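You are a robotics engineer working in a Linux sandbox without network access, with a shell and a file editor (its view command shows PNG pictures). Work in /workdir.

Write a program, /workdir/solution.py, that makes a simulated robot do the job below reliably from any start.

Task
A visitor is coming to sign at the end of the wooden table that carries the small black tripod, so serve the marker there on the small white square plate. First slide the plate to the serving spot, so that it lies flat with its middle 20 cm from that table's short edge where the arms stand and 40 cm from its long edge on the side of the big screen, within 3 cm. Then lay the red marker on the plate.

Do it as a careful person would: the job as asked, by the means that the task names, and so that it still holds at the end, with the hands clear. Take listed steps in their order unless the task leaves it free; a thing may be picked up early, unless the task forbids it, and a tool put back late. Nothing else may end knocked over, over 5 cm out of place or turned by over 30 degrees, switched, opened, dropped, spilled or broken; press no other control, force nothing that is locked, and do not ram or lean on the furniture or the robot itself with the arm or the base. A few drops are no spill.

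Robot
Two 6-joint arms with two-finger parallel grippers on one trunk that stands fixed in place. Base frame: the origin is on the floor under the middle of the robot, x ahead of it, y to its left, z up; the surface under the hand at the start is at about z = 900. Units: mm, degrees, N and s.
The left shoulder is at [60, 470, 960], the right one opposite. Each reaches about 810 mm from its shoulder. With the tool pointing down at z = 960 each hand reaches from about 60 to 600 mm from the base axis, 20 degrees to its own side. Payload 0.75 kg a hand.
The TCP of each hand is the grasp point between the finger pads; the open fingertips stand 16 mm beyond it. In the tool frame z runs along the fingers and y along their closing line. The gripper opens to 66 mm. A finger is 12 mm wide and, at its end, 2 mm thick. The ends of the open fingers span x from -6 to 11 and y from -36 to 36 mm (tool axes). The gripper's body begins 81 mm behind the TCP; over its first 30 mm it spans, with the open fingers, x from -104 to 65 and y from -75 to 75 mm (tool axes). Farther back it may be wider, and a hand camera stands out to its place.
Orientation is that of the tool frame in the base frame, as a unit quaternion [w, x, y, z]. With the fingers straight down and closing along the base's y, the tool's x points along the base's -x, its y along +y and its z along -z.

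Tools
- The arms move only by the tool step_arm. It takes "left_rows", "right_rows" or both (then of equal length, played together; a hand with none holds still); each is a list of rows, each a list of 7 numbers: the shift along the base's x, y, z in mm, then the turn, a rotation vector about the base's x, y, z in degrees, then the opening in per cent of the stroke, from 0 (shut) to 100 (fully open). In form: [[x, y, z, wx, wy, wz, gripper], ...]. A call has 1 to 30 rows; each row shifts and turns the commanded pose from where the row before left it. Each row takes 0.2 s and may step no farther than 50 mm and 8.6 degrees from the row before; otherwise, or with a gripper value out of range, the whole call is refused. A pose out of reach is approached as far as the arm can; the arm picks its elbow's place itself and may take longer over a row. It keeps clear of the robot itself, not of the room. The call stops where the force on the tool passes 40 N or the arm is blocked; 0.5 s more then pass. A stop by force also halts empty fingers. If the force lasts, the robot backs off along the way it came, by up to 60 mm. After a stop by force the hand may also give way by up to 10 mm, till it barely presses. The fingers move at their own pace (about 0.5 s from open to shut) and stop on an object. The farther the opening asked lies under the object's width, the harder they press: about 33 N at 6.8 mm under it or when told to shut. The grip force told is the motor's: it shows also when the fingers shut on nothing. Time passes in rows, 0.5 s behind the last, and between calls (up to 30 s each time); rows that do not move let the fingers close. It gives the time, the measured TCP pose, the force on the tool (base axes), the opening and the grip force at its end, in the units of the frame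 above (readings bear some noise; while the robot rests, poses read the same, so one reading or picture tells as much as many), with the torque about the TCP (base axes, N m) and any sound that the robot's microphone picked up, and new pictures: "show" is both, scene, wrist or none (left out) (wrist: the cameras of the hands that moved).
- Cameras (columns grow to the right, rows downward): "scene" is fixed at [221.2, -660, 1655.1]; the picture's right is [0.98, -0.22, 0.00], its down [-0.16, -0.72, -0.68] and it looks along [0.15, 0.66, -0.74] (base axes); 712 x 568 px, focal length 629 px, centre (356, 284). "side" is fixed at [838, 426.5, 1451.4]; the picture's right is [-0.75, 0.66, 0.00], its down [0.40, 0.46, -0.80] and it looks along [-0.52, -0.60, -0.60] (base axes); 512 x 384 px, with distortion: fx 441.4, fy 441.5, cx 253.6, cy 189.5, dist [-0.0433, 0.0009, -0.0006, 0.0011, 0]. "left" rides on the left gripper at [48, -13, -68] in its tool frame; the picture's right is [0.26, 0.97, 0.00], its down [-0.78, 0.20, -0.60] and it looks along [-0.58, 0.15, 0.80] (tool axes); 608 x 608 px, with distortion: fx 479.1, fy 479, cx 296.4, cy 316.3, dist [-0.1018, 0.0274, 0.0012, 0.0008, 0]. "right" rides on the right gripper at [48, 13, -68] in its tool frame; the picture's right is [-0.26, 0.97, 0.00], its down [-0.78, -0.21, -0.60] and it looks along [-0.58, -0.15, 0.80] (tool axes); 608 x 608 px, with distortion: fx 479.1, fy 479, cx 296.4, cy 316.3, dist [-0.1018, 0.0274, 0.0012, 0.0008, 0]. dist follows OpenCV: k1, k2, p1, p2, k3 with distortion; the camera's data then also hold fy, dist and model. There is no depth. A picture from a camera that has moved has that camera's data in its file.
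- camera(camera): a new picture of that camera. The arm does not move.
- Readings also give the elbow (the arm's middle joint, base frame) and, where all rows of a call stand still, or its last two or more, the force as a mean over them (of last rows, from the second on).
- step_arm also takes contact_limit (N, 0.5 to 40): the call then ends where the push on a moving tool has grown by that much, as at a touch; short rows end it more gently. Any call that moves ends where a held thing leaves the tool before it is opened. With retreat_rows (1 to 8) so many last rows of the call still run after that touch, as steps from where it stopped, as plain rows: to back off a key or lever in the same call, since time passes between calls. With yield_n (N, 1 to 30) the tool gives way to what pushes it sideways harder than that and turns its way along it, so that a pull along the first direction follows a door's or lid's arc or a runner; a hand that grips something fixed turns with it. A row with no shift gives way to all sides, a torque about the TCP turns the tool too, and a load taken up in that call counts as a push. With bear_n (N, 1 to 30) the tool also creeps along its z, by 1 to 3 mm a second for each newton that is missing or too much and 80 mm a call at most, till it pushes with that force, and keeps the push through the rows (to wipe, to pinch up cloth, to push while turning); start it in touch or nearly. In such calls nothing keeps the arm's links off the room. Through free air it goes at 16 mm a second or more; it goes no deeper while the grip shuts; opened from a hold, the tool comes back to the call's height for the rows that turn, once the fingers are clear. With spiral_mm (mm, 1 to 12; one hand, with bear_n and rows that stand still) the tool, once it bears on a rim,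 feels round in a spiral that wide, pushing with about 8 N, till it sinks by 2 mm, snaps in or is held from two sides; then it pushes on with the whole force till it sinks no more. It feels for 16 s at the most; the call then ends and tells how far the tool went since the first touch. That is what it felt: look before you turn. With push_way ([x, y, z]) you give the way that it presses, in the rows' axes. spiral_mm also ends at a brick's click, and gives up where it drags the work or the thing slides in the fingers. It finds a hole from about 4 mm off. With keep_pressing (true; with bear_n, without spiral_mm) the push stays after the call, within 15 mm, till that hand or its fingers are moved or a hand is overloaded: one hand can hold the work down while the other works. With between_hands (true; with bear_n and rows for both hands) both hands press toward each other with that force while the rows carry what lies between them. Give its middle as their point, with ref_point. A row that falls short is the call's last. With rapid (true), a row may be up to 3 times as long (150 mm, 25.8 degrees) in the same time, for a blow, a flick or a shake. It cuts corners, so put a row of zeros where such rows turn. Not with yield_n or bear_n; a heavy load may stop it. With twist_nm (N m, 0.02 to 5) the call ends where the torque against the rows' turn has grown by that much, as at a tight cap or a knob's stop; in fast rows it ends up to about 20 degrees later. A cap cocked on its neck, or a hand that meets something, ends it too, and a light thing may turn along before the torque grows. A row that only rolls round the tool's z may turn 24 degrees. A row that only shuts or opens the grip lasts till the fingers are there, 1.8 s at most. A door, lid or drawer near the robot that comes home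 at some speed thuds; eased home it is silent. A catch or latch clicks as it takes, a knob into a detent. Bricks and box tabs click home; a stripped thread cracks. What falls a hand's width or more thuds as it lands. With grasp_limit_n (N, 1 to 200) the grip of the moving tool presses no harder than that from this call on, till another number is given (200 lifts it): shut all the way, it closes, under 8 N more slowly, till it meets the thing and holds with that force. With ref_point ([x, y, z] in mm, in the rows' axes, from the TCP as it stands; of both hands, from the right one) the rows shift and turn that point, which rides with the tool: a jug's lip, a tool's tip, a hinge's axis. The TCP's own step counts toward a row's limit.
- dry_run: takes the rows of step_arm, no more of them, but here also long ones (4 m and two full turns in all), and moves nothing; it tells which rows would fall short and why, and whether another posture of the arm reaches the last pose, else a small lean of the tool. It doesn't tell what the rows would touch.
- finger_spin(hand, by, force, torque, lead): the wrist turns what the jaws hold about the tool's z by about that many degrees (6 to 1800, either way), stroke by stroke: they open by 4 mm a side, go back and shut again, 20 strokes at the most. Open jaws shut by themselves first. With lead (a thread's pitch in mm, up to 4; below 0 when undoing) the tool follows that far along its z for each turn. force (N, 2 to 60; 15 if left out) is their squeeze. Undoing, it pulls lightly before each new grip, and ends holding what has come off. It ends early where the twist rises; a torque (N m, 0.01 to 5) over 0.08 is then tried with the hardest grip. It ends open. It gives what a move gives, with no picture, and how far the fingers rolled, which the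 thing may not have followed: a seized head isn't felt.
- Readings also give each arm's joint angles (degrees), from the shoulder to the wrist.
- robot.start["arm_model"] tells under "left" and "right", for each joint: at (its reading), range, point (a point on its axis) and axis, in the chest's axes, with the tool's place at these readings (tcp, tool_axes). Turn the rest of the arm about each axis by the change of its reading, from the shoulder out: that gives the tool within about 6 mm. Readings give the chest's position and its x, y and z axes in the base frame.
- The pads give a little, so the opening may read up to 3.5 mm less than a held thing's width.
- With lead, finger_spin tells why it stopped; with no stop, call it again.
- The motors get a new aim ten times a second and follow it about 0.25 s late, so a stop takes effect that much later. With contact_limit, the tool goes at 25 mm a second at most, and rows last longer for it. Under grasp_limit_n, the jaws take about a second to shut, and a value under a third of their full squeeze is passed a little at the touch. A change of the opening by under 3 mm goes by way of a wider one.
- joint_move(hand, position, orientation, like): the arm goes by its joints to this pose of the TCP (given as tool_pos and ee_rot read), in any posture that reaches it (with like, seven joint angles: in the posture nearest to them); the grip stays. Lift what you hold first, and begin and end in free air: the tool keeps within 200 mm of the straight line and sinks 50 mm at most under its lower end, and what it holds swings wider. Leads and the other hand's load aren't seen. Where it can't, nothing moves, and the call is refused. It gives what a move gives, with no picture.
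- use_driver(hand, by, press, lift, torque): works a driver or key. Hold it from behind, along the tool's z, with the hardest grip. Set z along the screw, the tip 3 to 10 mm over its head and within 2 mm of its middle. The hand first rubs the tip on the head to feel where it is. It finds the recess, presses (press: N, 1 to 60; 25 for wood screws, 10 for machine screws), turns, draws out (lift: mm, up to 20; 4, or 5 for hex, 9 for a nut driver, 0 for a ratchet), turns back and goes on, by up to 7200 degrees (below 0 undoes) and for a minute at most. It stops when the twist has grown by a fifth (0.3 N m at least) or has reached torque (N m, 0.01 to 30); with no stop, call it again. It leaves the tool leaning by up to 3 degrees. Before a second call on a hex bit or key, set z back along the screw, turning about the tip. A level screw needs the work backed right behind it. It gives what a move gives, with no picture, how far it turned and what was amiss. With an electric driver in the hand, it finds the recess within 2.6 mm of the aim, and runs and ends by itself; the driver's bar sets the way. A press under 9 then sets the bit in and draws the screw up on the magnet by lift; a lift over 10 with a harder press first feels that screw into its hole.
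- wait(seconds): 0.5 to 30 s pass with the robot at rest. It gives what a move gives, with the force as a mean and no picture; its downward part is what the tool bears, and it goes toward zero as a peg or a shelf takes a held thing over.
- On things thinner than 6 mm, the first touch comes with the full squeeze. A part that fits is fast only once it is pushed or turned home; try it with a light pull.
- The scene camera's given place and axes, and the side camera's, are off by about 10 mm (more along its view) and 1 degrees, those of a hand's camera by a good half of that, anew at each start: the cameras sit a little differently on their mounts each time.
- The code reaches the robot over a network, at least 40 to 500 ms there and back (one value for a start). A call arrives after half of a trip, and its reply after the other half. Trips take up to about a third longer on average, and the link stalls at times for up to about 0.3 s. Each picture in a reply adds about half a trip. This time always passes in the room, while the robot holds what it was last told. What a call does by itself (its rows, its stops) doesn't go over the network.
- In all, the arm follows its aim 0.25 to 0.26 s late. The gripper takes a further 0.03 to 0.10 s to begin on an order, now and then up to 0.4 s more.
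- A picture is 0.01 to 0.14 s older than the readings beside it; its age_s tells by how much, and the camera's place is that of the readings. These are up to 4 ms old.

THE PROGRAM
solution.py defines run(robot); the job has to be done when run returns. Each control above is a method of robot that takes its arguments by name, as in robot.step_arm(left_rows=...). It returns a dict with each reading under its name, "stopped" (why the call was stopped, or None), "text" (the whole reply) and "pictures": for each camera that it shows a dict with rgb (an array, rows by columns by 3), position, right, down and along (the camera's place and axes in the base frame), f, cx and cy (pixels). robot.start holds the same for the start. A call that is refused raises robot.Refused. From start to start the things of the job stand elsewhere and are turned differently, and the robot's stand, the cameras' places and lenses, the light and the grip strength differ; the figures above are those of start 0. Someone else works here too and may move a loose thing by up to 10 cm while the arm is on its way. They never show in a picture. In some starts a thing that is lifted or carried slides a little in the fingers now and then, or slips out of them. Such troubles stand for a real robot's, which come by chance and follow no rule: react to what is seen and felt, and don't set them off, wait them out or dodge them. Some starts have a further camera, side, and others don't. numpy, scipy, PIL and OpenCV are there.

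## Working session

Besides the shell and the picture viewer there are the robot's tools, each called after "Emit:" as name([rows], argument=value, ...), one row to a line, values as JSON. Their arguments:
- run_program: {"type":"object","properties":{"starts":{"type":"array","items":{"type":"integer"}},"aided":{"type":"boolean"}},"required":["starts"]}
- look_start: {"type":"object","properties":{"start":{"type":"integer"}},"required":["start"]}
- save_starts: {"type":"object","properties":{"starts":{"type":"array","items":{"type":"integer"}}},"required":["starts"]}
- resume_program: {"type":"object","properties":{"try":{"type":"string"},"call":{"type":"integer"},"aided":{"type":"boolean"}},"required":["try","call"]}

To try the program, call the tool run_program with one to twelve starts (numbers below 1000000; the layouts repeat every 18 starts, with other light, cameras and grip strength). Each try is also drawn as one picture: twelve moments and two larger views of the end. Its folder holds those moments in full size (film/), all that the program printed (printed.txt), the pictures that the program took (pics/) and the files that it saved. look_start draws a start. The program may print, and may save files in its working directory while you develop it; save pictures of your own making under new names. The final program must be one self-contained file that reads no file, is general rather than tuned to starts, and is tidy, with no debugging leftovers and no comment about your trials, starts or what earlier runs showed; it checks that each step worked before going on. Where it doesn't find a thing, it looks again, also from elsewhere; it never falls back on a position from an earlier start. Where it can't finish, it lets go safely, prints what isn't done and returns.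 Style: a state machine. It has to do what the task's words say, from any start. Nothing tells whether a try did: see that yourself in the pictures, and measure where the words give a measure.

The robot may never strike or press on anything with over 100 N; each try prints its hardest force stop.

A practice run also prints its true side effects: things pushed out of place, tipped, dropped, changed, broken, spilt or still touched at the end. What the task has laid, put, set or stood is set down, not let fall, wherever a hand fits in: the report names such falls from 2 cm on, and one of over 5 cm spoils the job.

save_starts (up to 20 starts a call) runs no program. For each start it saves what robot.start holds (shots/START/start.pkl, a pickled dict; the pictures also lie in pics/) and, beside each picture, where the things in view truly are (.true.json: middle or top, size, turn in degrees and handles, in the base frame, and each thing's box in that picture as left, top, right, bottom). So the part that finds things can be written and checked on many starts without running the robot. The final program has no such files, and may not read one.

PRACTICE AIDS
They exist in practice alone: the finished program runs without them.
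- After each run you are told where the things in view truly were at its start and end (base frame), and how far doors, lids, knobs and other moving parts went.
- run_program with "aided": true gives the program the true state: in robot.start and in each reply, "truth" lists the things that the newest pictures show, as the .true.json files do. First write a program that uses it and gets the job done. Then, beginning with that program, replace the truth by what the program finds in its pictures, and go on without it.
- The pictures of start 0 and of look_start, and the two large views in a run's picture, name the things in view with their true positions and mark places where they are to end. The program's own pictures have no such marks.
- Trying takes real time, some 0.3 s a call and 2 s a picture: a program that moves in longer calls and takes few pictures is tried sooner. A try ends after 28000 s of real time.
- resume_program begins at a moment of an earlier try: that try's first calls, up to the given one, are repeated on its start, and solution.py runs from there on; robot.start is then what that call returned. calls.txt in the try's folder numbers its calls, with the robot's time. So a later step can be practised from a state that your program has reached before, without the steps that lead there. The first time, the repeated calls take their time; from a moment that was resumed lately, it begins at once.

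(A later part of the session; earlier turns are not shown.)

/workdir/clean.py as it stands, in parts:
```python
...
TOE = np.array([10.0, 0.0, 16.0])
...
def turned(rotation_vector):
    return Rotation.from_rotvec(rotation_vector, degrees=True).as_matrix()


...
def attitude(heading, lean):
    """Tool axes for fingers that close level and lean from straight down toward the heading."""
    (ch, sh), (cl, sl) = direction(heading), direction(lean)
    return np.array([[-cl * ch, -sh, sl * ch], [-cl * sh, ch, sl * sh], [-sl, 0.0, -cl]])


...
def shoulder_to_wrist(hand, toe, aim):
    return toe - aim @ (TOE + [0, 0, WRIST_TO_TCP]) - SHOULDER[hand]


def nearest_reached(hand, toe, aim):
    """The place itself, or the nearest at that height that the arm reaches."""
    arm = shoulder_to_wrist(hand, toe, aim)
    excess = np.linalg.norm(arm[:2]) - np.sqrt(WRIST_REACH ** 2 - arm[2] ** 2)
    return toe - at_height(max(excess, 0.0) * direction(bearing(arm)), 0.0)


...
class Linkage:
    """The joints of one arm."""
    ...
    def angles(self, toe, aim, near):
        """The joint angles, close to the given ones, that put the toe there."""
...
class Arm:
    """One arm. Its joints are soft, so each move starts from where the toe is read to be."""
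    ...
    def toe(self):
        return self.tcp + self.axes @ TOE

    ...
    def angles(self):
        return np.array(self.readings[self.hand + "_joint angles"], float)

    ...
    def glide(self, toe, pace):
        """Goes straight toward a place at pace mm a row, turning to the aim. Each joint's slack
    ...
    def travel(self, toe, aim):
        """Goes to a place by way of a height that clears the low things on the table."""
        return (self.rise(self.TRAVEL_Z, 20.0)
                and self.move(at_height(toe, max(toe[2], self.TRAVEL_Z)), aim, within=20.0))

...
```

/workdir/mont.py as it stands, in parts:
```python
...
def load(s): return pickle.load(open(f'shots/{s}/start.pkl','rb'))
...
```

Emit:
run_program(starts=[0,11], aided=true)

```text
start 0: the program ran to its end; ended at 103 s after 70 calls; force stops 0; side effects: none; picture: runs/010_start0/film.png
truly, at the start (base frame, mm): coaster with transfer middle [364.0, -144.0, 903.0], turned -34.0 degrees; maple table top top [400.0, -210.0, 900.0], turned -90.0 degrees; red marker middle [606.0, 130.0, 907.0], turned -74.0 degrees; depth camera middle [404.0, 137.0, 919.0], turned -74.0 degrees; marker cap middle [548.0, 113.0, 907.0], turned -74.0 degrees; keypad ent key middle [604.0, 236.0, 921.0], slid to -0.0 (shut 0.0, open 4.0); delivery slip middle [422.0, 422.0, 900.0], its own corners [[379.0, 523.0, 900.0], [405.0, 314.0, 901.0], [465.0, 321.0, 901.0], [439.0, 530.0, 900.0]], 100% lying open; keypad point key middle [605.0, 255.0, 921.0], slid to -0.0 (shut 0.0, open 4.0); table tripod second leg middle [617.0, -261.0, 940.0], turned to -0.0 degrees (shut 0.0, open 48.0); keypad zero key middle [605.0, 284.0, 921.0], slid to -0.0 (shut 0.0, open 4.0); keypad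 tab key middle [628.0, 235.0, 921.0], slid to -0.0 (shut 0.0, open 4.0); keypad three key middle [628.0, 254.0, 921.0], slid to -0.0 (shut 0.0, open 4.0); right key middle [606.0, 318.0, 921.0], slid to -0.0 (shut 0.0, open 4.0); keypad two key middle [629.0, 273.0, 921.0], slid to -0.0 (shut 0.0, open 4.0); keypad one key middle [629.0, 292.0, 921.0], slid to -0.0 (shut 0.0, open 4.0); keypad sum key middle [651.0, 235.0, 921.0], slid to -0.0 (shut 0.0, open 4.0)
truly, at the end (base frame, mm): coaster with transfer middle [454.0, -51.0, 903.0], turned -35.0 degrees; maple table top top [400.0, -210.0, 900.0], turned -90.0 degrees; red marker middle [458.0, -65.0, 913.0], turned -152.0 degrees; depth camera middle [404.0, 137.0, 919.0], turned -74.0 degrees; delivery slip middle [422.0, 422.0, 900.0], its own corners [[379.0, 523.0, 900.0], [405.0, 314.0, 901.0], [465.0, 321.0, 901.0], [439.0, 530.0, 900.0]], 100% lying open; wireless keyboard middle [493.0, 470.0, 907.0], turned -87.0 degrees; keypad zero key middle [605.0, 284.0, 921.0], slid to -0.0 (shut 0.0, open 4.0); keypad point key middle [605.0, 255.0, 921.0], slid to -0.0 (shut 0.0, open 4.0); keypad ent key middle [604.0, 236.0, 921.0], slid to -0.0 (shut 0.0, open 4.0); right key middle [606.0, 318.0, 921.0], slid to -0.0 (shut 0.0, open 4.0); down key middle [607.0, 337.0, 921.0], slid to -0.0 (shut 0.0, open 4.0); left key middle [607.0, 356.0, 921.0], slid to -0.0 (shut 0.0, open 4.0); right ctrl key middle [608.0, 387.0, 921.0], slid to -0.0 (shut 0.0, open 4.0); keypad two key middle [629.0, 273.0, 921.0], slid to -0.0 (shut 0.0, open 4.0); keypad one key middle [629.0, 292.0, 921.0], slid to -0.0 (shut 0.0, open 4.0); keypad three key middle [628.0, 254.0, 921.0], slid to -0.0 (shut 0.0, open 4.0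)
truly, parts that move: keypad ent key slides from 0 (shut) to 4 (open) mm: -0 at the start, -0 to -0 on the way, -0 at the end; keypad point key slides from 0 (shut) to 4 (open) mm: -0 at the start, -0 to -0 on the way, -0 at the end; table tripod second leg turns from 0 (shut) to 48 (open) degrees: -0 at the start, -0 to -0 on the way, -0 at the end; keypad zero key slides from 0 (shut) to 4 (open) mm: -0 at the start, -0 to -0 on the way, -0 at the end; keypad tab key slides from 0 (shut) to 4 (open) mm: -0 at the start, -0 to -0 on the way, -0 at the end; keypad three key slides from 0 (shut) to 4 (open) mm: -0 at the start, -0 to -0 on the way, -0 at the end; right key slides from 0 (shut) to 4 (open) mm: -0 at the start, -0 to -0 on the way, -0 at the end; keypad two key slides from 0 (shut) to 4 (open) mm: -0 at the start, -0 to -0 on the way, -0 at the end
0 t=74.2 l n=6 d=[-22. -37.   7.] g=0  -> toe=[563.   89.4 914.2] F=[ 21. -20.   0.] w=12.6  
  51 t=76.1 l n=7 d=[-22. -40.  16.] g=0  -> toe=[543.5  49.  929.6] F=[ 13. -14.  -2.] w=12.6  
  52 t=78.3 l n=8 d=[-50. -50.   1.] g=0  -> toe=[493.  -1. 931.] F=[ 14. -14.  -1.] w=12.6  
  53 t=80.5 l n=8 d=[-47. -52. -17.] g=0  -> toe=[445.3 -52.3 937.6] F=[-15.  18.  -3.] w=12.6  
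  54 t=81.7 l n=3 d=[ 0.  0. -8.] g=0  -> toe=[444.3 -53.2 930.7] F=[-15.  17.  -3.] w=12.6  
STATE lay_marker
  55 camera {'camera': 'left'} P=[450.0, -52.0, 903.0]/-35 M=[455.0, -65.0, 938.0]/-152
     over_plate left -> True
  56 t=83.4 l n=5 d=[ -2.   1. -19.] g=0  -> toe=[443.4 -52.2 915.4] F=[ 3. -3.  6.] w=12.6  
  57 t=85.6 l n=8 d=[0. 0. 0.] g=0 B -> toe=[443.2 -52.1 906.9] F=[ 2. -3.  6.] w=12.6  
  58 t=87.8 l n=8 d=[0. 0. 0.] g=0 B -> toe=[443.3 -52.5 905.8] F=[ 1. -1.  6.] w=12.6 pop 
  59 t=89.9 l n=8 d=[0. 0. 0.] g=0 B -> toe=[443.5 -53.  905.8] F=[-0.  1.  7.] w=12.6  
  60 t=91.1 l n=2 d=[0. 0. 0.] g=29  -> toe=[443.9 -53.3 905.1] F=[ 3. -3.  6.] w=18.5  
  61 t=92.3 l n=2 d=[0. 0. 0.] g=36  -> toe=[443.  -54.2 905.4] F=[ 1. -2.  5.] w=23.7  
  62 t=93.4 l n=2 d=[0. 0. 0.] g=48  -> toe=[442.2 -54.8 904.9] F=[ 4. -5.  7.] w=31.6  
  63 t=95.8 l n=9 d=[ 2. -2. 59.] g=48  -> toe=[444.  -52.9 929.1] F=[ 0. -0. -9.] w=31.7  
STATE look
  64 t=97.4 l n=5 d=[ 2.  4. 71.] g=48  -> toe=[ 448.4  -53.8 1000.3] F=[ 0. -0. -7.] w=31.7  
  65 t=101.1 l n=15 d=[-121.  335.   47.] g=100  -> toe=[ 321.4  283.9 1081.9] F=[11. -9.  6.] w=65.7  
  66 t=102.3 l n=3 d=[  5.  -2. -33.] g=100  -> toe=[ 319.5  288.  1057.7] F=[ 0. -2.  6.] w=65.7  
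  67 camera {'camera': 'scene'} P=[454.0, -51.0, 903.0]/-35 M=[458.0, -65.0, 913.0]/-152
  68 camera {'camera': 'side'} P=[454.0, -51.0, 903.0]/-35 M=[458.0, -65.0, 913.0]/-152
  69 camera {'camera': 'left'} P=[454.0, -51.0, 903.0]/-35 M=[458.0, -65.0, 913.0]/-152
  70 camera {'camera': 'right'} P=[454.0, -51.0, 903.0]/-35 M=[458.0, -65.0, 913.0]/-152
     find_plate scene [453. -56.] 55
     find_plate side [456. -53.] 55
     find_plate left -> None
     find_plate right -> None
     find_marker scene [451.5 -47.1] -63
     find_marker side [445.5 -56.1] -63
     find_marker left -> None
     find_marker right -> None
     find_marker scene [449.5 -51.8] -63
     find_marker side [449.9 -50.9] -63
     find_marker left -> None
     find_marker right -> None
STATE finish
Done: the plate lies 7 mm from the spot, the marker 6 mm from its middle.

start 11: the program ran to its end; ended at 192 s after 129 calls; force stops 5, the hardest at 40 N; side effects: marker/cap was pushed out of place; marker/cap came off; picture: runs/010_start11/film.png
truly, at the start (base frame, mm): coaster with transfer middle [515.0, -254.0, 903.0], turned -38.0 degrees; maple table top top [500.0, -210.0, 900.0], turned -90.0 degrees; red marker middle [706.0, 130.0, 907.0], turned -74.0 degrees; depth camera middle [504.0, 137.0, 919.0], turned -74.0 degrees; marker cap middle [648.0, 113.0, 907.0], turned -74.0 degrees; delivery slip middle [522.0, 422.0, 900.0], its own corners [[479.0, 523.0, 900.0], [505.0, 314.0, 901.0], [565.0, 321.0, 901.0], [539.0, 530.0, 900.0]], 100% lying open; table tripod second leg middle [717.0, -261.0, 940.0], turned to -0.0 degrees (shut 0.0, open 48.0)
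truly, at the end (base frame, mm): coaster with transfer middle [550.0, -54.0, 903.0], turned -38.0 degrees; maple table top top [500.0, -210.0, 900.0], turned -90.0 degrees; red marker middle [725.0, -13.0, 907.0], turned -100.0 degrees; depth camera middle [504.0, 137.0, 919.0], turned -74.0 degrees; delivery slip middle [522.0, 422.0, 900.0], its own corners [[479.0, 523.0, 900.0], [505.0, 314.0, 901.0], [565.0, 321.0, 901.0], [539.0, 530.0, 900.0]], 100% lying open; wireless keyboard middle [593.0, 470.0, 907.0], turned -87.0 degrees; marker cap middle [618.0, 68.0, 907.0], turned -98.0 degrees; keypad zero key middle [705.0, 284.0, 921.0], slid to -0.0 (shut 0.0, open 4.0); keypad point key middle [705.0, 255.0, 921.0], slid to -0.0 (shut 0.0, open 4.0); keypad ent key middle [704.0, 236.0, 921.0], slid to -0.0 (shut 0.0, open 4.0); right key middle [706.0, 318.0, 921.0], slid to -0.0 (shut 0.0, open 4.0); table tripod second leg middle [717.0, -261.0, 940.0], turned to -0.0 degrees (shut 0.0, open 48.0); down key middle [707.0, 337.0, 921.0], slid to -0.0 (shut 0.0, open 4.0); left key middle [707.0, 356.0, 921.0], slid to -0.0 (shut 0.0, open 4.0); right ctrl key middle [708.0, 387.0, 921.0], slid to -0.0 (shut 0.0, open 4.0); keypad two key middle [729.0, 273.0, 921.0], slid to -0.0 (shut 0.0, open 4.0)
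truly, parts that move: table tripod second leg turns from 0 (shut) to 48 (open) degrees: -0 at the start, -0 to -0 on the way, -0 at the end; keypad zero key slides from 0 (shut) to 4 (open) mm: -0 at the start, -0 to -0 on the way, -0 at the end; keypad point key slides from 0 (shut) to 4 (open) mm: -0 at the start, -0 to -0 on the way, -0 at the end; keypad ent key slides from 0 (shut) to 4 (open) mm: -0 at the start, -0 to -0 on the way, -0 at the end; right key slides from 0 (shut) to 4 (open) mm: -0 at the start, -0 to -0 on the way, -0 at the end; down key slides from 0 (shut) to 4 (open) mm: -0 at the start, -0 to -0 on the way, -0 at the end; left key slides from 0 (shut) to 4 (open) mm: -0 at the start, -0 to -0 on the way, -0 at the end; right ctrl key slides from 0 (shut) to 4 (open) mm: -0 at the start, -0 to -0 on the way, -0 at the end
, 907.0]/-100
  115 camera {'camera': 'right'} P=[550.0, -54.0, 903.0]/-38 M=[725.0, -13.0, 907.0]/-100
     find_plate scene [546. -59.] 50
     find_plate side [546. -59.] 50
     find_plate left [543. -74.] 50
     find_plate right [564. -47.] 50
     find_marker scene [702.3 -13.2] -10
     find_marker side [704.2 -11.8] -10
     find_marker left [690.4 -28.5] -14
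     find_marker right [766.2  -5.8] 170
STATE reach_marker
     plan_pick  -> None
STATE search
  116 t=169.8 r n=9 d=[  64. -194.    8.] g=100  -> toe=[ 381.6 -468.7 1062.6] F=[-13.   1.  -9.] w=65.8  
  117 t=172.3 l n=10 d=[ 59. 192.   0.] g=100  -> toe=[ 380.3  470.1 1057.3] F=[-14.   0.  -9.] w=66.0  
  118 camera {'camera': 'scene'} P=[550.0, -54.0, 903.0]/-38 M=[725.0, -13.0, 907.0]/-100
  119 camera {'camera': 'side'} P=[550.0, -54.0, 903.0]/-38 M=[725.0, -13.0, 907.0]/-100
  120 camera {'camera': 'left'} P=[550.0, -54.0, 903.0]/-38 M=[725.0, -13.0, 907.0]/-100
  121 camera {'camera': 'right'} P=[550.0, -54.0, 903.0]/-38 M=[725.0, -13.0, 907.0]/-100
     find_plate scene [546. -59.] 50
     find_plate side [546. -59.] 50
     find_plate left -> None
     find_plate right -> None
     find_marker scene [702.3 -13.2] -10
     find_marker side [704.7 -11.9] -10
     find_marker left -> None
     find_marker right -> None
STATE reach_marker
     plan_pick  -> None
STATE search
  122 t=178.1 l n=11 d=[-79. 214.   3.] g=100  -> toe=[ 302.   678.8 1060.3] F=[-9. -9. -8.] w=66.0  
  123 t=181.0 r n=11 d=[ -79. -214.   -3.] g=100  -> toe=[ 303.6 -672.  1059.9] F=[-9.  9. -7.] w=65.8  
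  124 camera {'camera': 'scene'} P=[550.0, -54.0, 903.0]/-38 M=[725.0, -13.0, 907.0]/-100
  125 camera {'camera': 'side'} P=[550.0, -54.0, 903.0]/-38 M=[725.0, -13.0, 907.0]/-100
  126 camera {'camera': 'left'} P=[550.0, -54.0, 903.0]/-38 M=[725.0, -13.0, 907.0]/-100
  127 camera {'camera': 'right'} P=[550.0, -54.0, 903.0]/-38 M=[725.0, -13.0, 907.0]/-100
     find_plate scene [546. -59.] 50
     find_plate side [546. -59.] 50
     find_plate left -> None
     find_plate right -> None
     find_marker scene [702.3 -13.2] -10
     find_marker side [704.7 -12. ] -10
     find_marker left -> None
     find_marker right -> None
STATE give_up
  128 t=187.9 r n=18 d=[ 18. 402.   0.] g=100  -> toe=[ 324.2 -291.1 1059.9] F=[-9. -8. -8.] w=65.8  
  129 t=192.1 l n=18 d=[  20. -411.   -1.] g=100  -> toe=[ 321.4  283.6 1058.6] F=[-11.  10. -10.] w=66.0  
Not done: the marker is not known to lie on the middle of the plate.
```

```bash
cd /workdir && grep -v -e "find_" -e " camera " runs/010_start0/printed.txt | cut -c1-170 | head -62; echo ------; grep -v -e "find_plate" -e "'side'" -e "'right'}" -e "-> None" runs/010_start11/printed.txt | cut -c1-190 | sed -n '22,105p'
```

```text
STATE survey
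     solve_survey  -> (([447.9, -56.5]), {'scene': ([-0.9, -7.7, -4.2, -0.3, -0.2,  0. ]), 'side': ([-0.5, -2.6, -2.5,  0. ,  0.5, -0.1]), 'left': ([ 1.4, -0.7,  0.5, -0.
STATE look
  5 t=5.6 l n=9 d=[  6. 136.  12.] g=100  -> toe=[ 323.1  285.7 1063. ] F=[11. -9.  4.] w=66.1  
  6 t=10.1 r n=19 d=[   6. -510.    5.] g=100  -> toe=[ 304.3 -676.  1061.2] F=[-8.  8. -8.] w=66.2  
STATE reach_plate
     plan_slide  -> Slide(hold=Hold(hand='right', heading=46.83165562312759, lean=25, opening=24.0), route=[([ 405.4, -102. ]), ([447.9, -56.5])])
  11 t=17.4 r n=20 d=[  7. 493. -57.] g=100  -> toe=[ 318.  -196.7 1000.9] F=[-6. -9. -2.] w=66.2  
  13 t=19.6 r n=7 d=[ 57.  48. -64.] g=36  -> toe=[ 374.5 -148.7  934.3] F=[-9. -8. -1.] w=24.5  
     over_plate right -> True
  15 t=21.5 r n=6 d=[ -3.  -4. -23.] g=36  -> toe=[ 373.9 -149.2  916.2] F=[-0.  1.  6.] w=24.5  
  16 t=23.6 r n=8 d=[0. 0. 0.] g=36 B -> toe=[ 373.8 -149.2  911.6] F=[1. 0. 7.] w=24.5  
  17 t=25.8 r n=8 d=[0. 0. 0.] g=36 B -> toe=[ 374.5 -149.   906.2] F=[0. 1. 7.] w=24.5  
  18 t=28.0 r n=8 d=[0. 0. 0.] g=36 B -> toe=[ 374.7 -148.9  906.1] F=[0. 0. 7.] w=24.5  
     over_plate right -> True
STATE slide_plate
  20 t=31.1 r n=12 d=[42. 45.  0.] g=36 B -> toe=[ 417.2 -105.4  906. ] F=[-11. -12.   7.] w=24.5  
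     over_plate right -> True
  22 t=34.2 r n=12 d=[42. 48.  0.] g=36 B -> toe=[460.1 -56.9 906.3] F=[-11. -14.   7.] w=24.5  
     over_plate right -> True
  24 t=36.5 r n=8 d=[-0.  1. 51.] g=36  -> toe=[458.1 -57.8 924.9] F=[-2. -3. -6.] w=24.5  
  25 t=38.1 r n=5 d=[ 2. -0. 13.] g=36  -> toe=[460.  -57.3 932.4] F=[ 2.  2. -8.] w=24.5  
STATE look
  26 t=39.7 r n=5 d=[-2. -1. 68.] g=36  -> toe=[460.1 -55.  999.8] F=[ 2.  1. -7.] w=24.5  
  27 t=45.1 r n=24 d=[-146. -632.   42.] g=100  -> toe=[ 306.4 -677.1 1074.3] F=[-9.  9. -8.] w=66.0  
STATE reach_marker
     plan_pick  -> Pick(hold=Hold(hand='left', heading=16.518362655331032, lean=36, opening=66.0), toe=([591.8, 124.7, 900. ]), ahead=0, lay_heading=-63.36678797949698)
  32 t=51.6 l n=15 d=[ 183. -186.  -72.] g=100  -> toe=[508.1 100.7 988.9] F=[-14.  19.  -6.] w=66.1  
  34 t=54.3 l n=9 d=[ 91.  28. -43.] g=100  -> toe=[601.2 126.1 942.4] F=[-11.  10.  -0.] w=66.1  
  36 t=55.8 l n=4 d=[-13.  -2.   6.] g=100  -> toe=[591.3 125.4 924.9] F=[ 25. -23.   2.] w=66.1  
  37 t=57.0 l n=3 d=[-1.  1.  7.] g=100  -> toe=[590.8 126.1 934.2] F=[ 25. -23.   2.] w=66.1  
  38 t=59.0 l n=7 d=[ -1.   0. -45.] g=100  -> toe=[587.  127.2 906.5] F=[12. -9.  3.] w=66.1  
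  39 t=61.2 l n=8 d=[0. 0. 0.] g=100 B -> toe=[586.7 126.7 904. ] F=[ 3. -5.  5.] w=66.1  
  40 t=63.4 l n=8 d=[0. 0. 0.] g=100 B -> toe=[586.7 126.7 904. ] F=[ 3. -3.  6.] w=66.1  
     mount_error left -> [ 0.3 -3.2 -8.1]
     marker_aside left -> -7.01022727272727
STATE grasp_marker
  42 t=64.3 l n=1 d=[0. 0. 0.] g=85  -> toe=[586.5 127.3 903.8] F=[ 14. -15.  10.] w=56.7  
  43 t=65.2 l n=1 d=[0. 0. 0.] g=70  -> toe=[586.4 127.6 903.8] F=[-6.  4.  3.] w=46.2  
  44 t=66.2 l n=1 d=[0. 0. 0.] g=55  -> toe=[586.3 128.2 903.7] F=[-10.   9.   2.] w=36.6  
  45 t=67.3 l n=1 d=[0. 0. 0.] g=39  -> toe=[586.  128.1 903.7] F=[-10.   8.   2.] w=25.9  
  46 t=68.2 l n=1 d=[0. 0. 0.] g=24  -> toe=[586.4 127.7 903.5] F=[ 5. -7.  7.] w=16.8  
  47 t=69.2 l n=1 d=[0. 0. 0.] g=0  -> toe=[586.7 127.5 904. ] F=[-8.  8.  1.] w=12.6  
  48 t=70.2 l n=2 d=[0. 0. 0.] g=0  -> toe=[586.5 127.5 904.2] F=[-18.  18.   0.] w=12.6  
  49 t=72.2 l n=7 d=[ 0. -1. 28.] g=0  -> toe=[584.8 126.1 918.6] F=[-9. 10. -5.] w=12.6  
STATE carry_marker
     plan_carry  -> ([([546.8,  46.7]), ([450. , -54.5])], 0.006975558307054193)
  50 t=74.2 l n=6 d=[-22. -37.   7.] g=0  -> toe=[563.   89.4 914.2] F=[ 21. -20.   0.] w=12.6  
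  51 t=76.1 l n=7 d=[-22. -40.  16.] g=0  -> toe=[543.5  49.  929.6] F=[ 13. -14.  -2.] w=12.6  
  52 t=78.3 l n=8 d=[-50. -50.   1.] g=0  -> toe=[493.  -1. 931.] F=[ 14. -14.  -1.] w=12.6  
  53 t=80.5 l n=8 d=[-47. -52. -17.] g=0  -> toe=[445.3 -52.3 937.6] F=[-15.  18.  -3.] w=12.6  
  54 t=81.7 l n=3 d=[ 0.  0. -8.] g=0  -> toe=[444.3 -53.2 930.7] F=[-15.  17.  -3.] w=12.6  
STATE lay_marker
     over_plate left -> True
  56 t=83.4 l n=5 d=[ -2.   1. -19.] g=0  -> toe=[443.4 -52.2 915.4] F=[ 3. -3.  6.] w=12.6  
  57 t=85.6 l n=8 d=[0. 0. 0.] g=0 B -> toe=[443.2 -52.1 906.9] F=[ 2. -3.  6.] w=12.6  
  58 t=87.8 l n=8 d=[0. 0. 0.] g=0 B -> toe=[443.3 -52.5 905.8] F=[ 1. -1.  6.] w=12.6 pop 
  59 t=89.9 l n=8 d=[0. 0. 0.] g=0 B -> toe=[443.5 -53.  905.8] F=[-0.  1.  7.] w=12.6  
  60 t=91.1 l n=2 d=[0. 0. 0.] g=29  -> toe=[443.9 -53.3 905.1] F=[ 3. -3.  6.] w=18.5  
  61 t=92.3 l n=2 d=[0. 0. 0.] g=36  -> toe=[443.  -54.2 905.4] F=[ 1. -2.  5.] w=23.7  
  62 t=93.4 l n=2 d=[0. 0. 0.] g=48  -> toe=[442.2 -54.8 904.9] F=[ 4. -5.  7.] w=31.6  
  63 t=95.8 l n=9 d=[ 2. -2. 59.] g=48  -> toe=[444.  -52.9 929.1] F=[ 0. -0. -9.] w=31.7  
------
  15 t=17.8 r n=6 d=[ -4.  -1. -26.] g=36  -> toe=[ 517.9 -250.9  914.8] F=[2. 2. 7.] w=24.2  
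  16 t=19.9 r n=8 d=[0. 0. 0.] g=36 B -> toe=[ 517.6 -251.1  910. ] F=[2. 1. 6.] w=24.2  
  17 t=22.1 r n=8 d=[0. 0. 0.] g=36 B -> toe=[ 518.  -250.9  907.7] F=[-8. -3.  5.] w=24.1  
  18 t=24.3 r n=8 d=[0. 0. 0.] g=36 B -> toe=[ 518.5 -250.6  907.5] F=[-4. -2.  6.] w=24.2  
     over_plate right -> True
STATE slide_plate
  20 t=28.7 r n=19 d=[ 17. 103.   0.] g=36 B -> toe=[ 540.4 -155.   907.1] F=[-13. -13.   8.] w=23.5  
     over_plate right -> True
  22 t=33.5 r n=20 d=[ 12. 110.   0.] g=36 B -> toe=[554.9 -45.7 906.3] F=[-17. -19.   7.] w=23.5  
     over_plate right -> True
  24 t=35.8 r n=8 d=[ 2. -1. 32.] g=36  -> toe=[549.7 -43.6 918.8] F=[-24. -22.  -4.] w=24.2  
  25 t=37.6 r n=6 d=[ 6. -3. 41.] g=36  -> toe=[553.6 -42.6 933.8] F=[ 1.  2. -6.] w=24.2  
STATE look
  26 t=39.2 r n=5 d=[-9. -6. 45.] g=36  -> toe=[ 545.4  -47.8 1006.2] F=[-24. -20.  -9.] w=24.2  
  27 t=42.6 r n=14 d=[-220. -237.   63.] g=100  -> toe=[ 324.1 -286.3 1069.5] F=[11.  9.  5.] w=65.8  
  28 camera {'camera': 'scene'} P=[550.0, -54.0, 903.0]/-38 M=[706.0, 130.0, 907.0]/-74
  30 camera {'camera': 'left'} P=[550.0, -54.0, 903.0]/-38 M=[706.0, 130.0, 907.0]/-74
     find_marker scene [685.5 122.1] 16
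     find_marker side [685.7 122.9] 17
     find_marker left [675.7 112.2] 13
     find_marker right [729.7 150.9] 18
STATE reach_marker
     plan_pick  -> Pick(hold=Hold(hand='left', heading=-9.262835435005798, lean=48, opening=66.0), toe=([695.2, 125.2, 900. ]), ahead=10, lay_heading=-57.425858307082535)
  32 t=48.7 l n=13 d=[ 267. -144.  -74.] g=100  -> toe=[597.1 142.4 985. ] F=[-16.  14.  -3.] w=65.8  
  33 camera {'camera': 'left'} P=[550.0, -54.0, 903.0]/-38 M=[706.0, 130.0, 907.0]/-74
     find_marker left [680.7 128.9] 14
  34 t=51.2 l n=9 d=[ 93.  -6. -41.] g=100  -> toe=[688.9 130.1 943.7] F=[-29.  18.  -3.] w=65.8  
  35 camera {'camera': 'left'} P=[550.0, -54.0, 903.0]/-38 M=[706.0, 130.0, 907.0]/-74
     find_marker left [679.9 127.9] 15
  36 t=52.7 l n=3 d=[ -0.   2. -16.] g=100  -> toe=[688.7 131.5 920.4] F=[ 1. -2.  1.] w=65.8  
  37 t=53.9 l n=3 d=[ 2. -2. 40.] g=100  -> toe=[691.2 131.5 936.8] F=[-7.  4. -9.] w=65.8  
  38 t=55.8 l n=7 d=[ -1.   1. -55.] g=100  -> toe=[690.7 133.4 908.5] F=[12. -9.  4.] w=65.8  
  39 t=58.0 l n=8 d=[0. 0. 0.] g=100 B -> toe=[691.6 133.  898.8] F=[ 8. -7.  9.] w=65.8  
  40 t=60.2 l n=8 d=[0. 0. 0.] g=100 B -> toe=[691.6 133.  898.8] F=[ 3. -3.  7.] w=65.8  
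  41 camera {'camera': 'left'} P=[550.0, -54.0, 903.0]/-38 M=[706.0, 130.0, 907.0]/-74
     marker_aside left -> -3.3446808510638286
STATE grasp_marker
  42 t=61.1 l n=1 d=[0. 0. 0.] g=85  -> toe=[691.6 133.  898.9] F=[12. -9.  8.] w=56.9  
  43 t=62.0 l n=1 d=[0. 0. 0.] g=70  -> toe=[691.3 132.8 899. ] F=[-15.  10.   2.] w=46.2  
  44 t=62.8 l n=1 d=[0. 0. 0.] g=55  -> toe=[691.5 133.  898.8] F=[10. -9.  9.] w=36.2  
  45 t=63.8 l n=1 d=[0. 0. 0.] g=39  -> toe=[691.6 132.6 898.9] F=[10. -8.  8.] w=27.0  
  46 t=64.8 l n=1 d=[0. 0. 0.] g=24  -> toe=[691.3 132.5 899. ] F=[-5.  4.  6.] w=13.6  
  47 t=65.6 l n=1 d=[0. 0. 0.] g=0  -> toe=[691.4 132.5 898.9] F=[11. -8.  9.] w=13.1  
  48 t=66.5 l n=2 d=[0. 0. 0.] g=0  -> toe=[691.5 132.5 898.8] F=[10. -7.  9.] w=13.1  
  49 t=68.5 l n=7 d=[ 2. -1. 29.] g=0  -> toe=[691.  132.2 918.7] F=[-30.  20.  -3.] w=13.2  
STATE carry_marker
     plan_carry  -> ([([695.2,  35.2]), ([551.4, -67.4])], 1.141548167827538)
  50 t=70.8 l n=6 d=[ -5. -44.  11.] g=0  -> toe=[687.2  88.4 928.5] F=[ 2. -1.  3.] w=13.1  
  51 t=72.4 l n=5 d=[-15. -31.  27.] g=0  -> toe=[673.1  56.  949.1] F=[-24.  18.  -5.] w=13.1  
  52 t=74.1 l n=10 d=[-52. -63. -43.] g=0  -> toe=[656.8  40.2 922.3] F=[-27.  21.  -4.] w=13.1  
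The left arm was stopped: stopped in row 6 (left hand): the force on the tool passed its limit at 40 N (the readings are from after the stop); the commanded pose is now the measured one
STATE put_back
  53 t=75.7 l n=11 d=[34. 94.  8.] g=0  -> toe=[665.6  60.  914.8] F=[-28.  22.  -3.] w=13.1  
The left arm was stopped: stopped in row 6 (left hand): the force on the tool passed its limit at 40 N (the readings are from after the stop); the commanded pose is now the measured one
  54 t=77.5 l n=6 d=[ -6.   2. -14.] g=0  -> toe=[658.9  62.3 900.9] F=[-27.  25.  -1.] w=13.0  
  55 t=78.9 l n=4 d=[ 5.  4. 33.] g=0  -> toe=[662.5  63.9 912.2] F=[-12.  11.  -6.] w=13.0  
  56 t=81.1 l n=8 d=[0. 0. 0.] g=0 B -> toe=[665.1  63.9 898.3] F=[ 25. -24.   4.] w=13.1 pop 
  57 t=83.3 l n=8 d=[0. 0. 0.] g=0 B -> toe=[666.4  63.2 898.4] F=[ 24. -22.   8.] w=13.1  
  58 t=84.9 l n=2 d=[0. 0. 0.] g=29  -> toe=[665.4  63.4 900.4] F=[-22.  19.  -2.] w=18.7  
  59 t=86.9 l n=2 d=[0. 0. 0.] g=36  -> toe=[665.9  63.9 900.2] F=[ 17. -14.   3.] w=23.8  
  60 t=88.3 l n=2 d=[0. 0. 0.] g=48  -> toe=[666.2  64.5 899.5] F=[10. -9.  2.] w=31.7  
  61 t=90.7 l n=9 d=[-5.  4. 37.] g=48  -> toe=[657.8  67.7 920.8] F=[-18.  16.  -5.] w=31.7  
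  62 t=92.3 l n=5 d=[2. 3. 6.] g=48  -> toe=[659.8  70.6 913.9] F=[-9.  7. -8.] w=31.7  
  63 t=94.2 l n=6 d=[-2. -4. 23.] g=48  -> toe=[662.2  67.8 939.6] F=[ 26. -22.   1.] w=31.7  
STATE look
  64 t=95.6 l n=5 d=[-18.  14.  54.] g=48  -> toe=[658.6  70.8 941.9] F=[-15.  14.  -0.] w=31.7  
The left arm was stopped: stopped in row 4 (left hand): the force on the tool passed its limit at 40 N (the readings are from after the stop); the commanded pose is now the measured one
  65 t=97.4 l n=6 d=[-14.  11.  72.] g=100  -> toe=[646.8  78.7 980. ] F=[-2.  2. -9.] w=65.8  
  66 t=98.5 l n=4 d=[-0.  5. 15.] g=100  -> toe=[646.4  78.9 982.8] F=[ 7. -6.  3.] w=65.8  
The left arm was stopped: stopped in row 3 (left hand): the force on the tool passed its limit at 40 N (the readings are from after the stop); the commanded pose is now the measured one
  67 camera {'camera': 'scene'} P=[550.0, -54.0, 903.0]/-38 M=[680.0, 59.0, 907.0]/-98
  69 camera {'camera': 'left'} P=[550.0, -54.0, 903.0]/-38 M=[680.0, 59.0, 907.0]/-98
     find_marker scene [658.5  57.6] -9
     find_marker side [659.3  58.5] -8
     find_marker right [695.1  79.8] -7
STATE reach_marker
     plan_pick  -> Pick(hold=Hold(hand='left', heading=-13.520027632654319, lean=48, opening=66.0), toe=([649. ,  59.5, 900. ]), ahead=-10, lay_heading=-57.25679392645107)
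  71 t=102.9 l n=3 d=[-3.  3. 26.] g=100  -> toe=[646.7  79.7 989.6] F=[ 16. -15.   6.] w=65.8  
The left arm was stopped: stopped in row 3 (left hand): the force on the tool passed its limit at 40 N (the readings are from after the stop); the commanded pose is now the measured one
STATE look
  72 t=104.1 l n=3 d=[-2.  2. 19.] g=100  -> toe=[645.7  79.4 991.7] F=[ 24. -20.   4.] w=65.8  
  73 t=108.1 l n=16 d=[-313.  203.   60.] g=100  -> toe=[ 322.   285.5 1081.7] F=[ 13. -10.   7.] w=65.8  
  74 t=109.3 l n=3 d=[  4.  -3. -33.] g=100  -> toe=[ 322.   288.3 1058.6] F=[ 4. -0.  7.] w=65.8  
  75 camera {'camera': 'scene'} P=[550.0, -54.0, 903.0]/-38 M=[680.0, 59.0, 907.0]/-98
```

View /workdir/runs/010_start11/film.png

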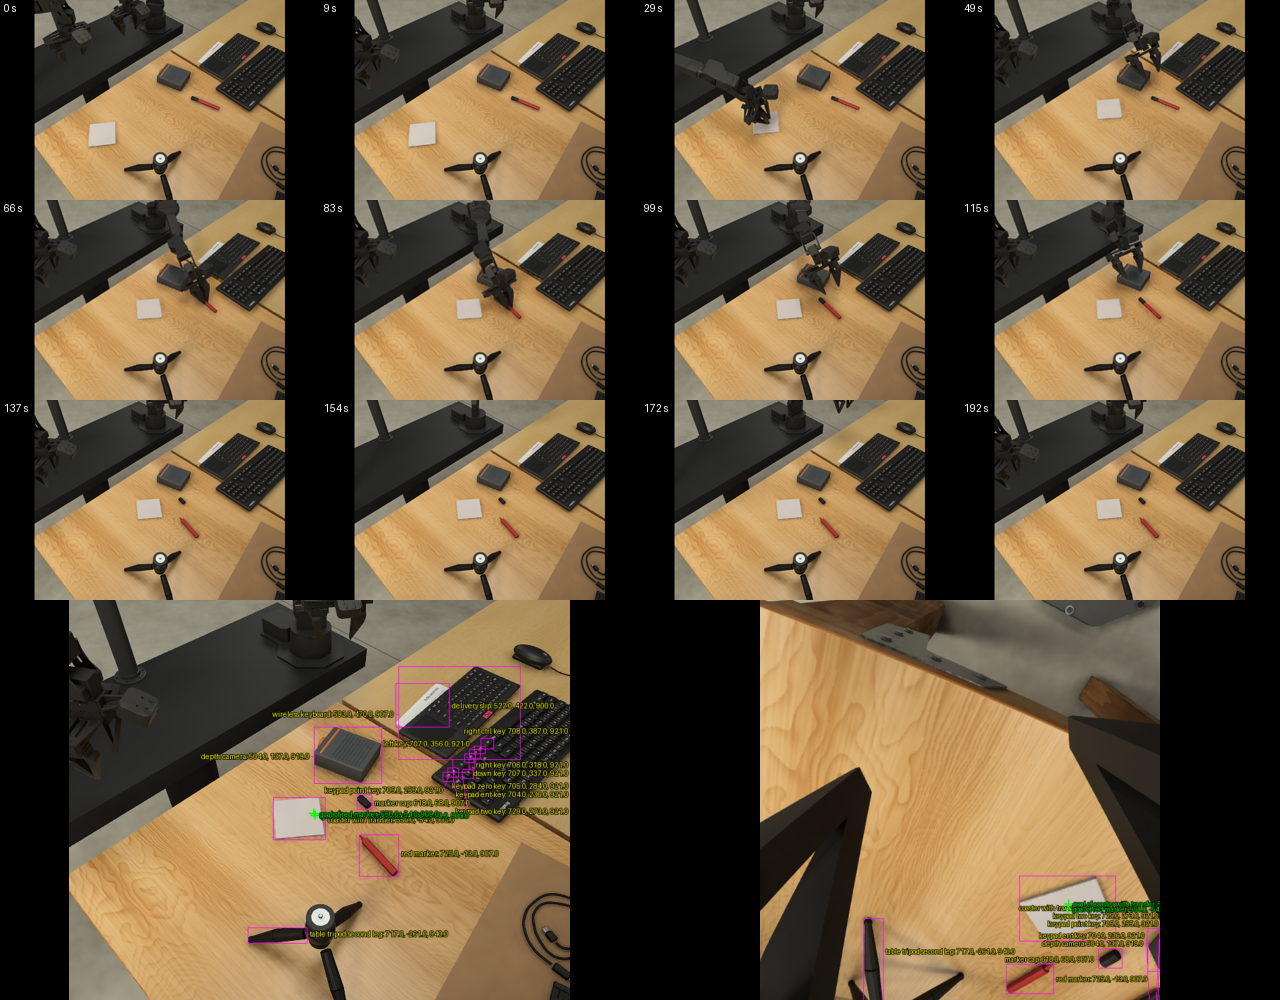

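```bash
cd /workdir && cat > fr3.py <<'E'
import pickle,glob,numpy as np,sys
from clean import *
rows=[]
for f in sorted(glob.glob('runs/*/log.pkl')):
    if not f[5:8]>=sys.argv[1]: continue
    L=pickle.load(open(f,'rb'))
    for e in L[1:]:
        if isinstance(e[0],str):
            if e[0]!='step_arm' or 'bear_n' in e[1]: continue
            o=e[2]; hs=['left' if 'left_rows' in e[1] else 'right']
        else: o=e[0]; hs=['left','right']
        for h in hs:
            R=Rotation.from_quat(np.roll(o[h+'_ee_rot'],-1)).as_matrix(); toe=np.array(o[h+'_tool_pos'])+R@TOE
            if toe[2]<912: continue
            rows.append((np.linalg.norm(shoulder_to_wrist(h,toe,R)),np.linalg.norm(o[h+'_force']),bool(o['stopped'])))
rows=np.array(rows)
for a,b in zip([300,450,500,530,550,560,570,575,580,585,590,595,600],[450,500,530,550,560,570,575,580,585,590,595,600,620]):
    m=(rows[:,0]>=a)&(rows[:,0]<b)
    if m.any(): print(a,b,m.sum(),np.percentile(rows[m,1],[50,90,100]).round(),rows[m,2].sum())
E
python3 fr3.py 008; grep -B1 "was stopped" runs/010_start11/printed.txt | grep " t=" | cut -c1-100; python3 - <<'E'
import pickle,numpy as np
L=pickle.load(open('/workdir/runs/010_start11/log.pkl','rb'))
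for i in range(32,54):
    o=L[i][2]
    if L[i][0]=='step_arm': print(i,o['left_joint angles'],o['left_force'])
E
```

```text
300 450 11 [13. 17. 18.] 0.0
450 500 276 [15. 19. 22.] 0.0
500 530 65 [14. 19. 22.] 0.0
530 550 5 [ 8. 16. 20.] 0.0
550 560 5 [19. 24. 24.] 0.0
560 570 3 [24. 28. 29.] 0.0
575 580 4 [20. 31. 33.] 0.0
580 585 4 [33. 34. 34.] 0.0
585 590 5 [24. 35. 36.] 0.0
590 595 2 [26. 34. 36.] 1.0
595 600 15 [23. 33. 34.] 4.0
600 620 19 [10. 30. 35.] 0.0
  52 t=74.1 l n=10 d=[-52. -63. -43.] g=0  -> toe=[656.8  40.2 922.3] F=[-27.  21.  -4.] w=13.1  
  53 t=75.7 l n=11 d=[34. 94.  8.] g=0  -> toe=[665.6  60.  914.8] F=[-28.  22.  -3.] w=13.1  
  64 t=95.6 l n=5 d=[-18.  14.  54.] g=48  -> toe=[658.6  70.8 941.9] F=[-15.  14.  -0.] w=31.7  
  66 t=98.5 l n=4 d=[-0.  5. 15.] g=100  -> toe=[646.4  78.9 982.8] F=[ 7. -6.  3.] w=65.8  
  71 t=102.9 l n=3 d=[-3.  3. 26.] g=100  -> toe=[646.7  79.7 989.6] F=[ 16. -15.   6.] w=65.8  
32 [38.2, 29.5, 0.0, 70.3, -32.1, 42.5, 45.5] [-16.5, 14.4, -2.9]
34 [33.5, 51.7, 0.0, 39.0, -24.6, 46.8, 33.7] [-28.7, 18.2, -2.8]
36 [33.3, 52.1, 0.0, 42.5, -25.9, 43.6, 36.2] [1.4, -1.9, 0.9]
37 [33.2, 52.0, 0.0, 39.8, -25.0, 45.5, 34.6] [-7.1, 4.4, -8.8]
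38 [33.1, 52.1, 0.0, 45.1, -27.7, 40.5, 38.0] [12.3, -8.9, 3.8]
39 [33.1, 52.2, 0.0, 47.4, -29.8, 37.6, 40.6] [8.2, -7.0, 8.8]
40 [33.1, 52.2, 0.0, 47.4, -29.9, 37.5, 40.6] [3.1, -3.2, 7.2]
42 [33.1, 52.1, 0.0, 47.5, -30.0, 37.5, 40.7] [12.4, -8.7, 8.1]
43 [33.1, 52.1, 0.0, 47.4, -29.7, 37.6, 40.5] [-14.6, 10.2, 2.3]
44 [33.1, 52.1, 0.0, 47.4, -29.8, 37.5, 40.4] [10.3, -8.8, 9.3]
45 [33.1, 52.1, 0.0, 47.5, -29.9, 37.4, 40.5] [10.2, -7.9, 7.9]
46 [33.1, 52.1, 0.0, 47.5, -29.9, 37.4, 40.8] [-4.7, 3.9, 5.8]
47 [33.1, 52.1, 0.0, 47.5, -29.7, 37.3, 40.3] [11.0, -8.0, 8.9]
48 [33.1, 52.1, 0.0, 47.5, -29.7, 37.3, 40.3] [10.3, -7.0, 9.2]
49 [33.1, 53.0, 0.0, 40.8, -25.3, 44.5, 35.5] [-30.1, 19.8, -2.6]
50 [34.8, 58.3, 0.0, 29.1, -17.2, 47.3, 23.6] [1.6, -1.0, 3.3]
51 [36.2, 58.0, 0.0, 26.5, -10.8, 47.1, 14.9] [-23.9, 18.3, -5.3]
52 [37.3, 57.8, 0.0, 30.9, -7.8, 44.8, 10.3] [-26.7, 20.6, -3.5]
53 [36.4, 56.6, 0.0, 34.4, -12.1, 43.4, 16.2] [-28.5, 22.0, -2.9]
```

```bash
cd /workdir && cat > fr4.py <<'E'
import pickle,sys,numpy as np
from clean import *
np.set_printoptions(suppress=True,linewidth=200)
L=pickle.load(open(f'runs/{sys.argv[1]}/log.pkl','rb')); h=sys.argv[2]; a,b=int(sys.argv[3]),int(sys.argv[4])
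s=L[0][2]; K=Linkage(s['arm_model'][h],s['chest position'])
P=np.array(s[h+'_tool_pos']); R=np.diag([-1.,1,-1]); q0=np.array(s[h+'_joint angles'])
for i,(n,k,o) in enumerate(L):
    if n!='step_arm' or h+'_rows' not in k: continue
    for r in k[h+'_rows']: P=P+r[:3]; R=turned(r[3:6])@R
    q=np.array(o[h+'_joint angles']); c=K.angles(P+R@TOE,R,q)
    if a<=i<=b: print(i,'B' if 'bear_n' in k else ' ','q',q[[0,1,3,5]],'dq',(q-q0)[[0,1,3,5]].round(1),'lag',(c-q)[[0,1,3,4,5,6]].round(1))
    q0=q
E
python3 fr4.py 010_start0 left 0 70;  python3 fr4.py 010_start0 right 0 30
```

```text
5   q [34.4 -5.1 92.3 93.1] dq [-16.5 -16.9  18.9  -2.5] lag [ 0.2 -1.6  1.7 -0.4 -1.5 -0. ]
32   q [50.4 37.1 51.5 79. ] dq [ 16.   42.2 -40.8 -14.1] lag [ 0.   1.3 -1.9 -0.6  0.2  0.6]
34   q [41.5 52.1 33.1 76.5] dq [ -8.9  15.  -18.4  -2.5] lag [-0.   0.4 -1.1  0.  -0.1  0.3]
36   q [42.1 48.9 42.3 71.6] dq [ 0.6 -3.2  9.2 -4.9] lag [ 0.3 -2.6  0.5 -0.4 -0.6  0.7]
37   q [42.2 47.7 42.9 71.5] dq [ 0.1 -1.2  0.6 -0.1] lag [ 0.3 -2.2  0.3 -0.5 -0.4  0.6]
38   q [42.4 47.7 48.2 67.7] dq [ 0.2  0.   5.3 -3.8] lag [ 0.1 -0.1 -0.8 -0.2 -0.2  0.3]
39 B q [42.6 47.4 49.5 66.6] dq [ 0.2 -0.3  1.3 -1.1] lag [-0.1  0.2 -2.1  0.7  0.9 -0.3]
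40 B q [42.6 47.3 49.6 66.5] dq [ 0.  -0.1  0.1 -0.1] lag [-0.1  0.3 -2.2  0.7  1.  -0.3]
42   q [42.5 47.3 49.7 66.5] dq [-0.1  0.   0.1  0. ] lag [-0.   0.3 -2.3  0.7  1.  -0.3]
43   q [42.5 47.2 49.7 66.6] dq [ 0.  -0.1  0.   0.1] lag [-0.   0.4 -2.3  0.6  0.9 -0.2]
44   q [42.5 47.2 49.7 66.6] dq [0. 0. 0. 0.] lag [-0.   0.4 -2.3  0.5  0.9 -0.2]
45   q [42.4 47.2 49.7 66.7] dq [-0.1  0.   0.   0.1] lag [ 0.1  0.4 -2.3  0.3  0.8 -0.2]
46   q [42.5 47.2 49.8 66.5] dq [ 0.1  0.   0.1 -0.2] lag [-0.   0.4 -2.4  0.4  1.  -0.4]
47   q [42.4 47.2 49.8 66.4] dq [-0.1  0.   0.  -0.1] lag [ 0.1  0.4 -2.4  0.4  1.1 -0.5]
48   q [42.4 47.2 49.7 66.5] dq [ 0.   0.  -0.1  0.1] lag [ 0.1  0.4 -2.3  0.3  1.  -0.5]
49   q [42.4 47.3 46.5 69.7] dq [ 0.   0.1 -3.2  3.2] lag [ 0.  -0.2 -3.8  0.3  1.8 -0.9]
50   q [44.8 43.5 54.1 60.4] dq [ 2.4 -3.8  7.6 -9.3] lag [ 0.  -1.7 -2.6  0.2  1.2 -1.1]
51   q [46.6 40.6 56.8 53.4] dq [ 1.8 -2.9  2.7 -7. ] lag [ 0.1 -2.1 -1.9  0.3  0.8 -0.2]
52   q [48.9 37.  62.8 45.3] dq [ 2.3 -3.6  6.  -8.1] lag [ 0.2 -2.2 -1.4 -0.3  0.2  0.3]
53   q [51.1 38.3 60.  45.9] dq [ 2.2  1.3 -2.8  0.6] lag [ 0.3  0.5 -2.6 -0.6  1.2  0.5]
54   q [51.5 39.4 58.7 47.2] dq [ 0.4  1.1 -1.3  1.3] lag [ 0.2  0.3 -1.9 -0.8  0.5  0.8]
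56   q [51.6 39.6 61.5 44.1] dq [ 0.1  0.2  2.8 -3.1] lag [ 0.2  0.4 -1.5 -0.5  0.4  0.5]
57 B q [51.6 39.9 62.6 42.6] dq [ 0.   0.3  1.1 -1.5] lag [ 0.2  0.1 -2.6 -0.7  1.9  0.9]
58 B q [51.6 40.  62.6 42.3] dq [ 0.   0.1  0.  -0.3] lag [ 0.2 -0.  -2.6 -0.8  2.2  0.9]
59 B q [51.6 40.  62.7 42.1] dq [ 0.   0.   0.1 -0.2] lag [ 0.2 -0.  -2.7 -0.9  2.4  1. ]
60   q [51.6 40.  62.8 41.8] dq [ 0.   0.   0.1 -0.3] lag [ 0.2 -0.  -2.8 -0.9  2.7  1. ]
61   q [51.6 40.  62.9 41.8] dq [0.  0.  0.1 0. ] lag [ 0.2 -0.  -2.9 -1.7  2.7  1.9]
62   q [51.7 40.  62.9 41.7] dq [ 0.1  0.   0.  -0.1] lag [ 0.1 -0.  -2.9 -1.4  2.8  1.9]
63   q [51.7 40.  57.6 48.5] dq [ 0.   0.  -5.3  6.8] lag [ 0.2 -2.  -4.8 -0.9  3.3  1.3]
64   q [51.3 39.2 45.9 59.5] dq [ -0.4  -0.8 -11.7  11. ] lag [ 0.1 -0.4 -7.6 -0.9  4.8  1.5]
65   q [35.6 -6.  89.7 95.1] dq [-15.7 -45.2  43.8  35.6] lag [-0.1 -0.9 -2.6 -0.5  2.4  0. ]
66   q [34.9 -6.  94.3 91.9] dq [-0.7  0.   4.6 -3.2] lag [ 0.   1.2 -3.2 -0.3  2.4  0.1]
6   q [-40.6  -5.1  92.6  93.2] dq [-90.6 -10.7  11.1  -0.3] lag [ 0.2  0.3  0.6 -0.2 -1.2  0.2]
11   q [ 46.6 -10.9 113.4  52.8] dq [ 87.2  -5.8  20.8 -40.4] lag [ 0.5  0.5  0.5 -0.8 -1.9  0.6]
13   q [ 45.3   6.3 106.7  42.3] dq [ -1.3  17.2  -6.7 -10.5] lag [ 0.2  0.4  0.  -0.7 -1.6  1.1]
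15   q [ 45.3   7.5 109.   38.5] dq [ 0.   1.2  2.3 -3.8] lag [ 0.3  0.6  0.6 -1.4 -1.4  1.8]
16 B q [ 45.3   7.8 109.5  37.6] dq [ 0.   0.3  0.5 -0.9] lag [ 0.3  0.3  0.1 -1.5 -0.5  1.9]
17 B q [ 45.3   8.3 110.   36.6] dq [ 0.   0.5  0.5 -1. ] lag [ 0.3 -0.2 -0.4 -1.5  0.5  1.9]
18 B q [ 45.3   8.3 110.   36.4] dq [ 0.   0.   0.  -0.2] lag [ 0.3 -0.2 -0.4 -1.5  0.7  1.9]
20 B q [45.4 18.3 95.5 40.3] dq [  0.1  10.  -14.5   3.9] lag [ 0.4  0.4 -1.4 -1.1  1.8  1. ]
22 B q [45.8 30.1 76.4 47.7] dq [  0.4  11.8 -19.1   7.4] lag [ 0.3  0.3 -1.5 -0.8  1.8  0.7]
24   q [45.8 30.1 72.1 54.1] dq [ 0.   0.  -4.3  6.4] lag [ 0.3 -2.2 -2.5 -0.5  2.3  0.3]
25   q [45.8 30.  70.9 55.2] dq [ 0.  -0.1 -1.2  1.1] lag [ 0.2 -2.9 -2.2 -0.7  1.7  0.8]
26   q [45.8 28.  61.6 65.2] dq [ 0.  -2.  -9.3 10. ] lag [ 0.2 -2.1 -3.6 -0.5  2.5  0.6]
27   q [-39.9  -5.8  90.9  93.8] dq [-85.7 -33.8  29.3  28.6] lag [ 0.1  0.7 -3.  -0.6  2.2  0.1]
```

```bash
cd /workdir && cat clean.py > solution.py && cat >> solution.py <<'E'

def run(robot):
    import pickle
    rng=np.random.default_rng(2)
    arm=Arm(robot,'left',dict(robot.start)); log=[]
    send=arm.send
    for settle in (0,3):
        arm.send=lambda steps,**k: send(list(steps)+[np.zeros(6)]*settle,**k)
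        for base,hd,ln in (((560,-40,975),-45,48),((470,-40,975),-55,36)):
            arm.travel(np.array(base,float),attitude(hd,ln))
            rng=np.random.default_rng(2); E=[]
            for k in range(16):
                t=np.array(base)+rng.uniform(-1,1,3)*[25,25,15] if k%2==0 else t+rng.uniform(-1,1,3)*[5,5,12]
                t=nearest_reached('left',t,arm.aim); a=arm.toe
                ok=arm.glide(t,8.0); e=arm.toe-t; E.append(e)
                log.append((settle,base,a,t,e,dict(arm.readings,pictures=None),arm.lead))
            E=np.array(E); print(settle,base,'rms',np.sqrt((E**2).mean(0)).round(1),'z',E[:,2].round(0),'r',np.linalg.norm(shoulder_to_wrist('left',np.array(base),arm.aim)).round())
    pickle.dump(log,open('glide.pkl','wb'))
E
```

```text
(no output)
```

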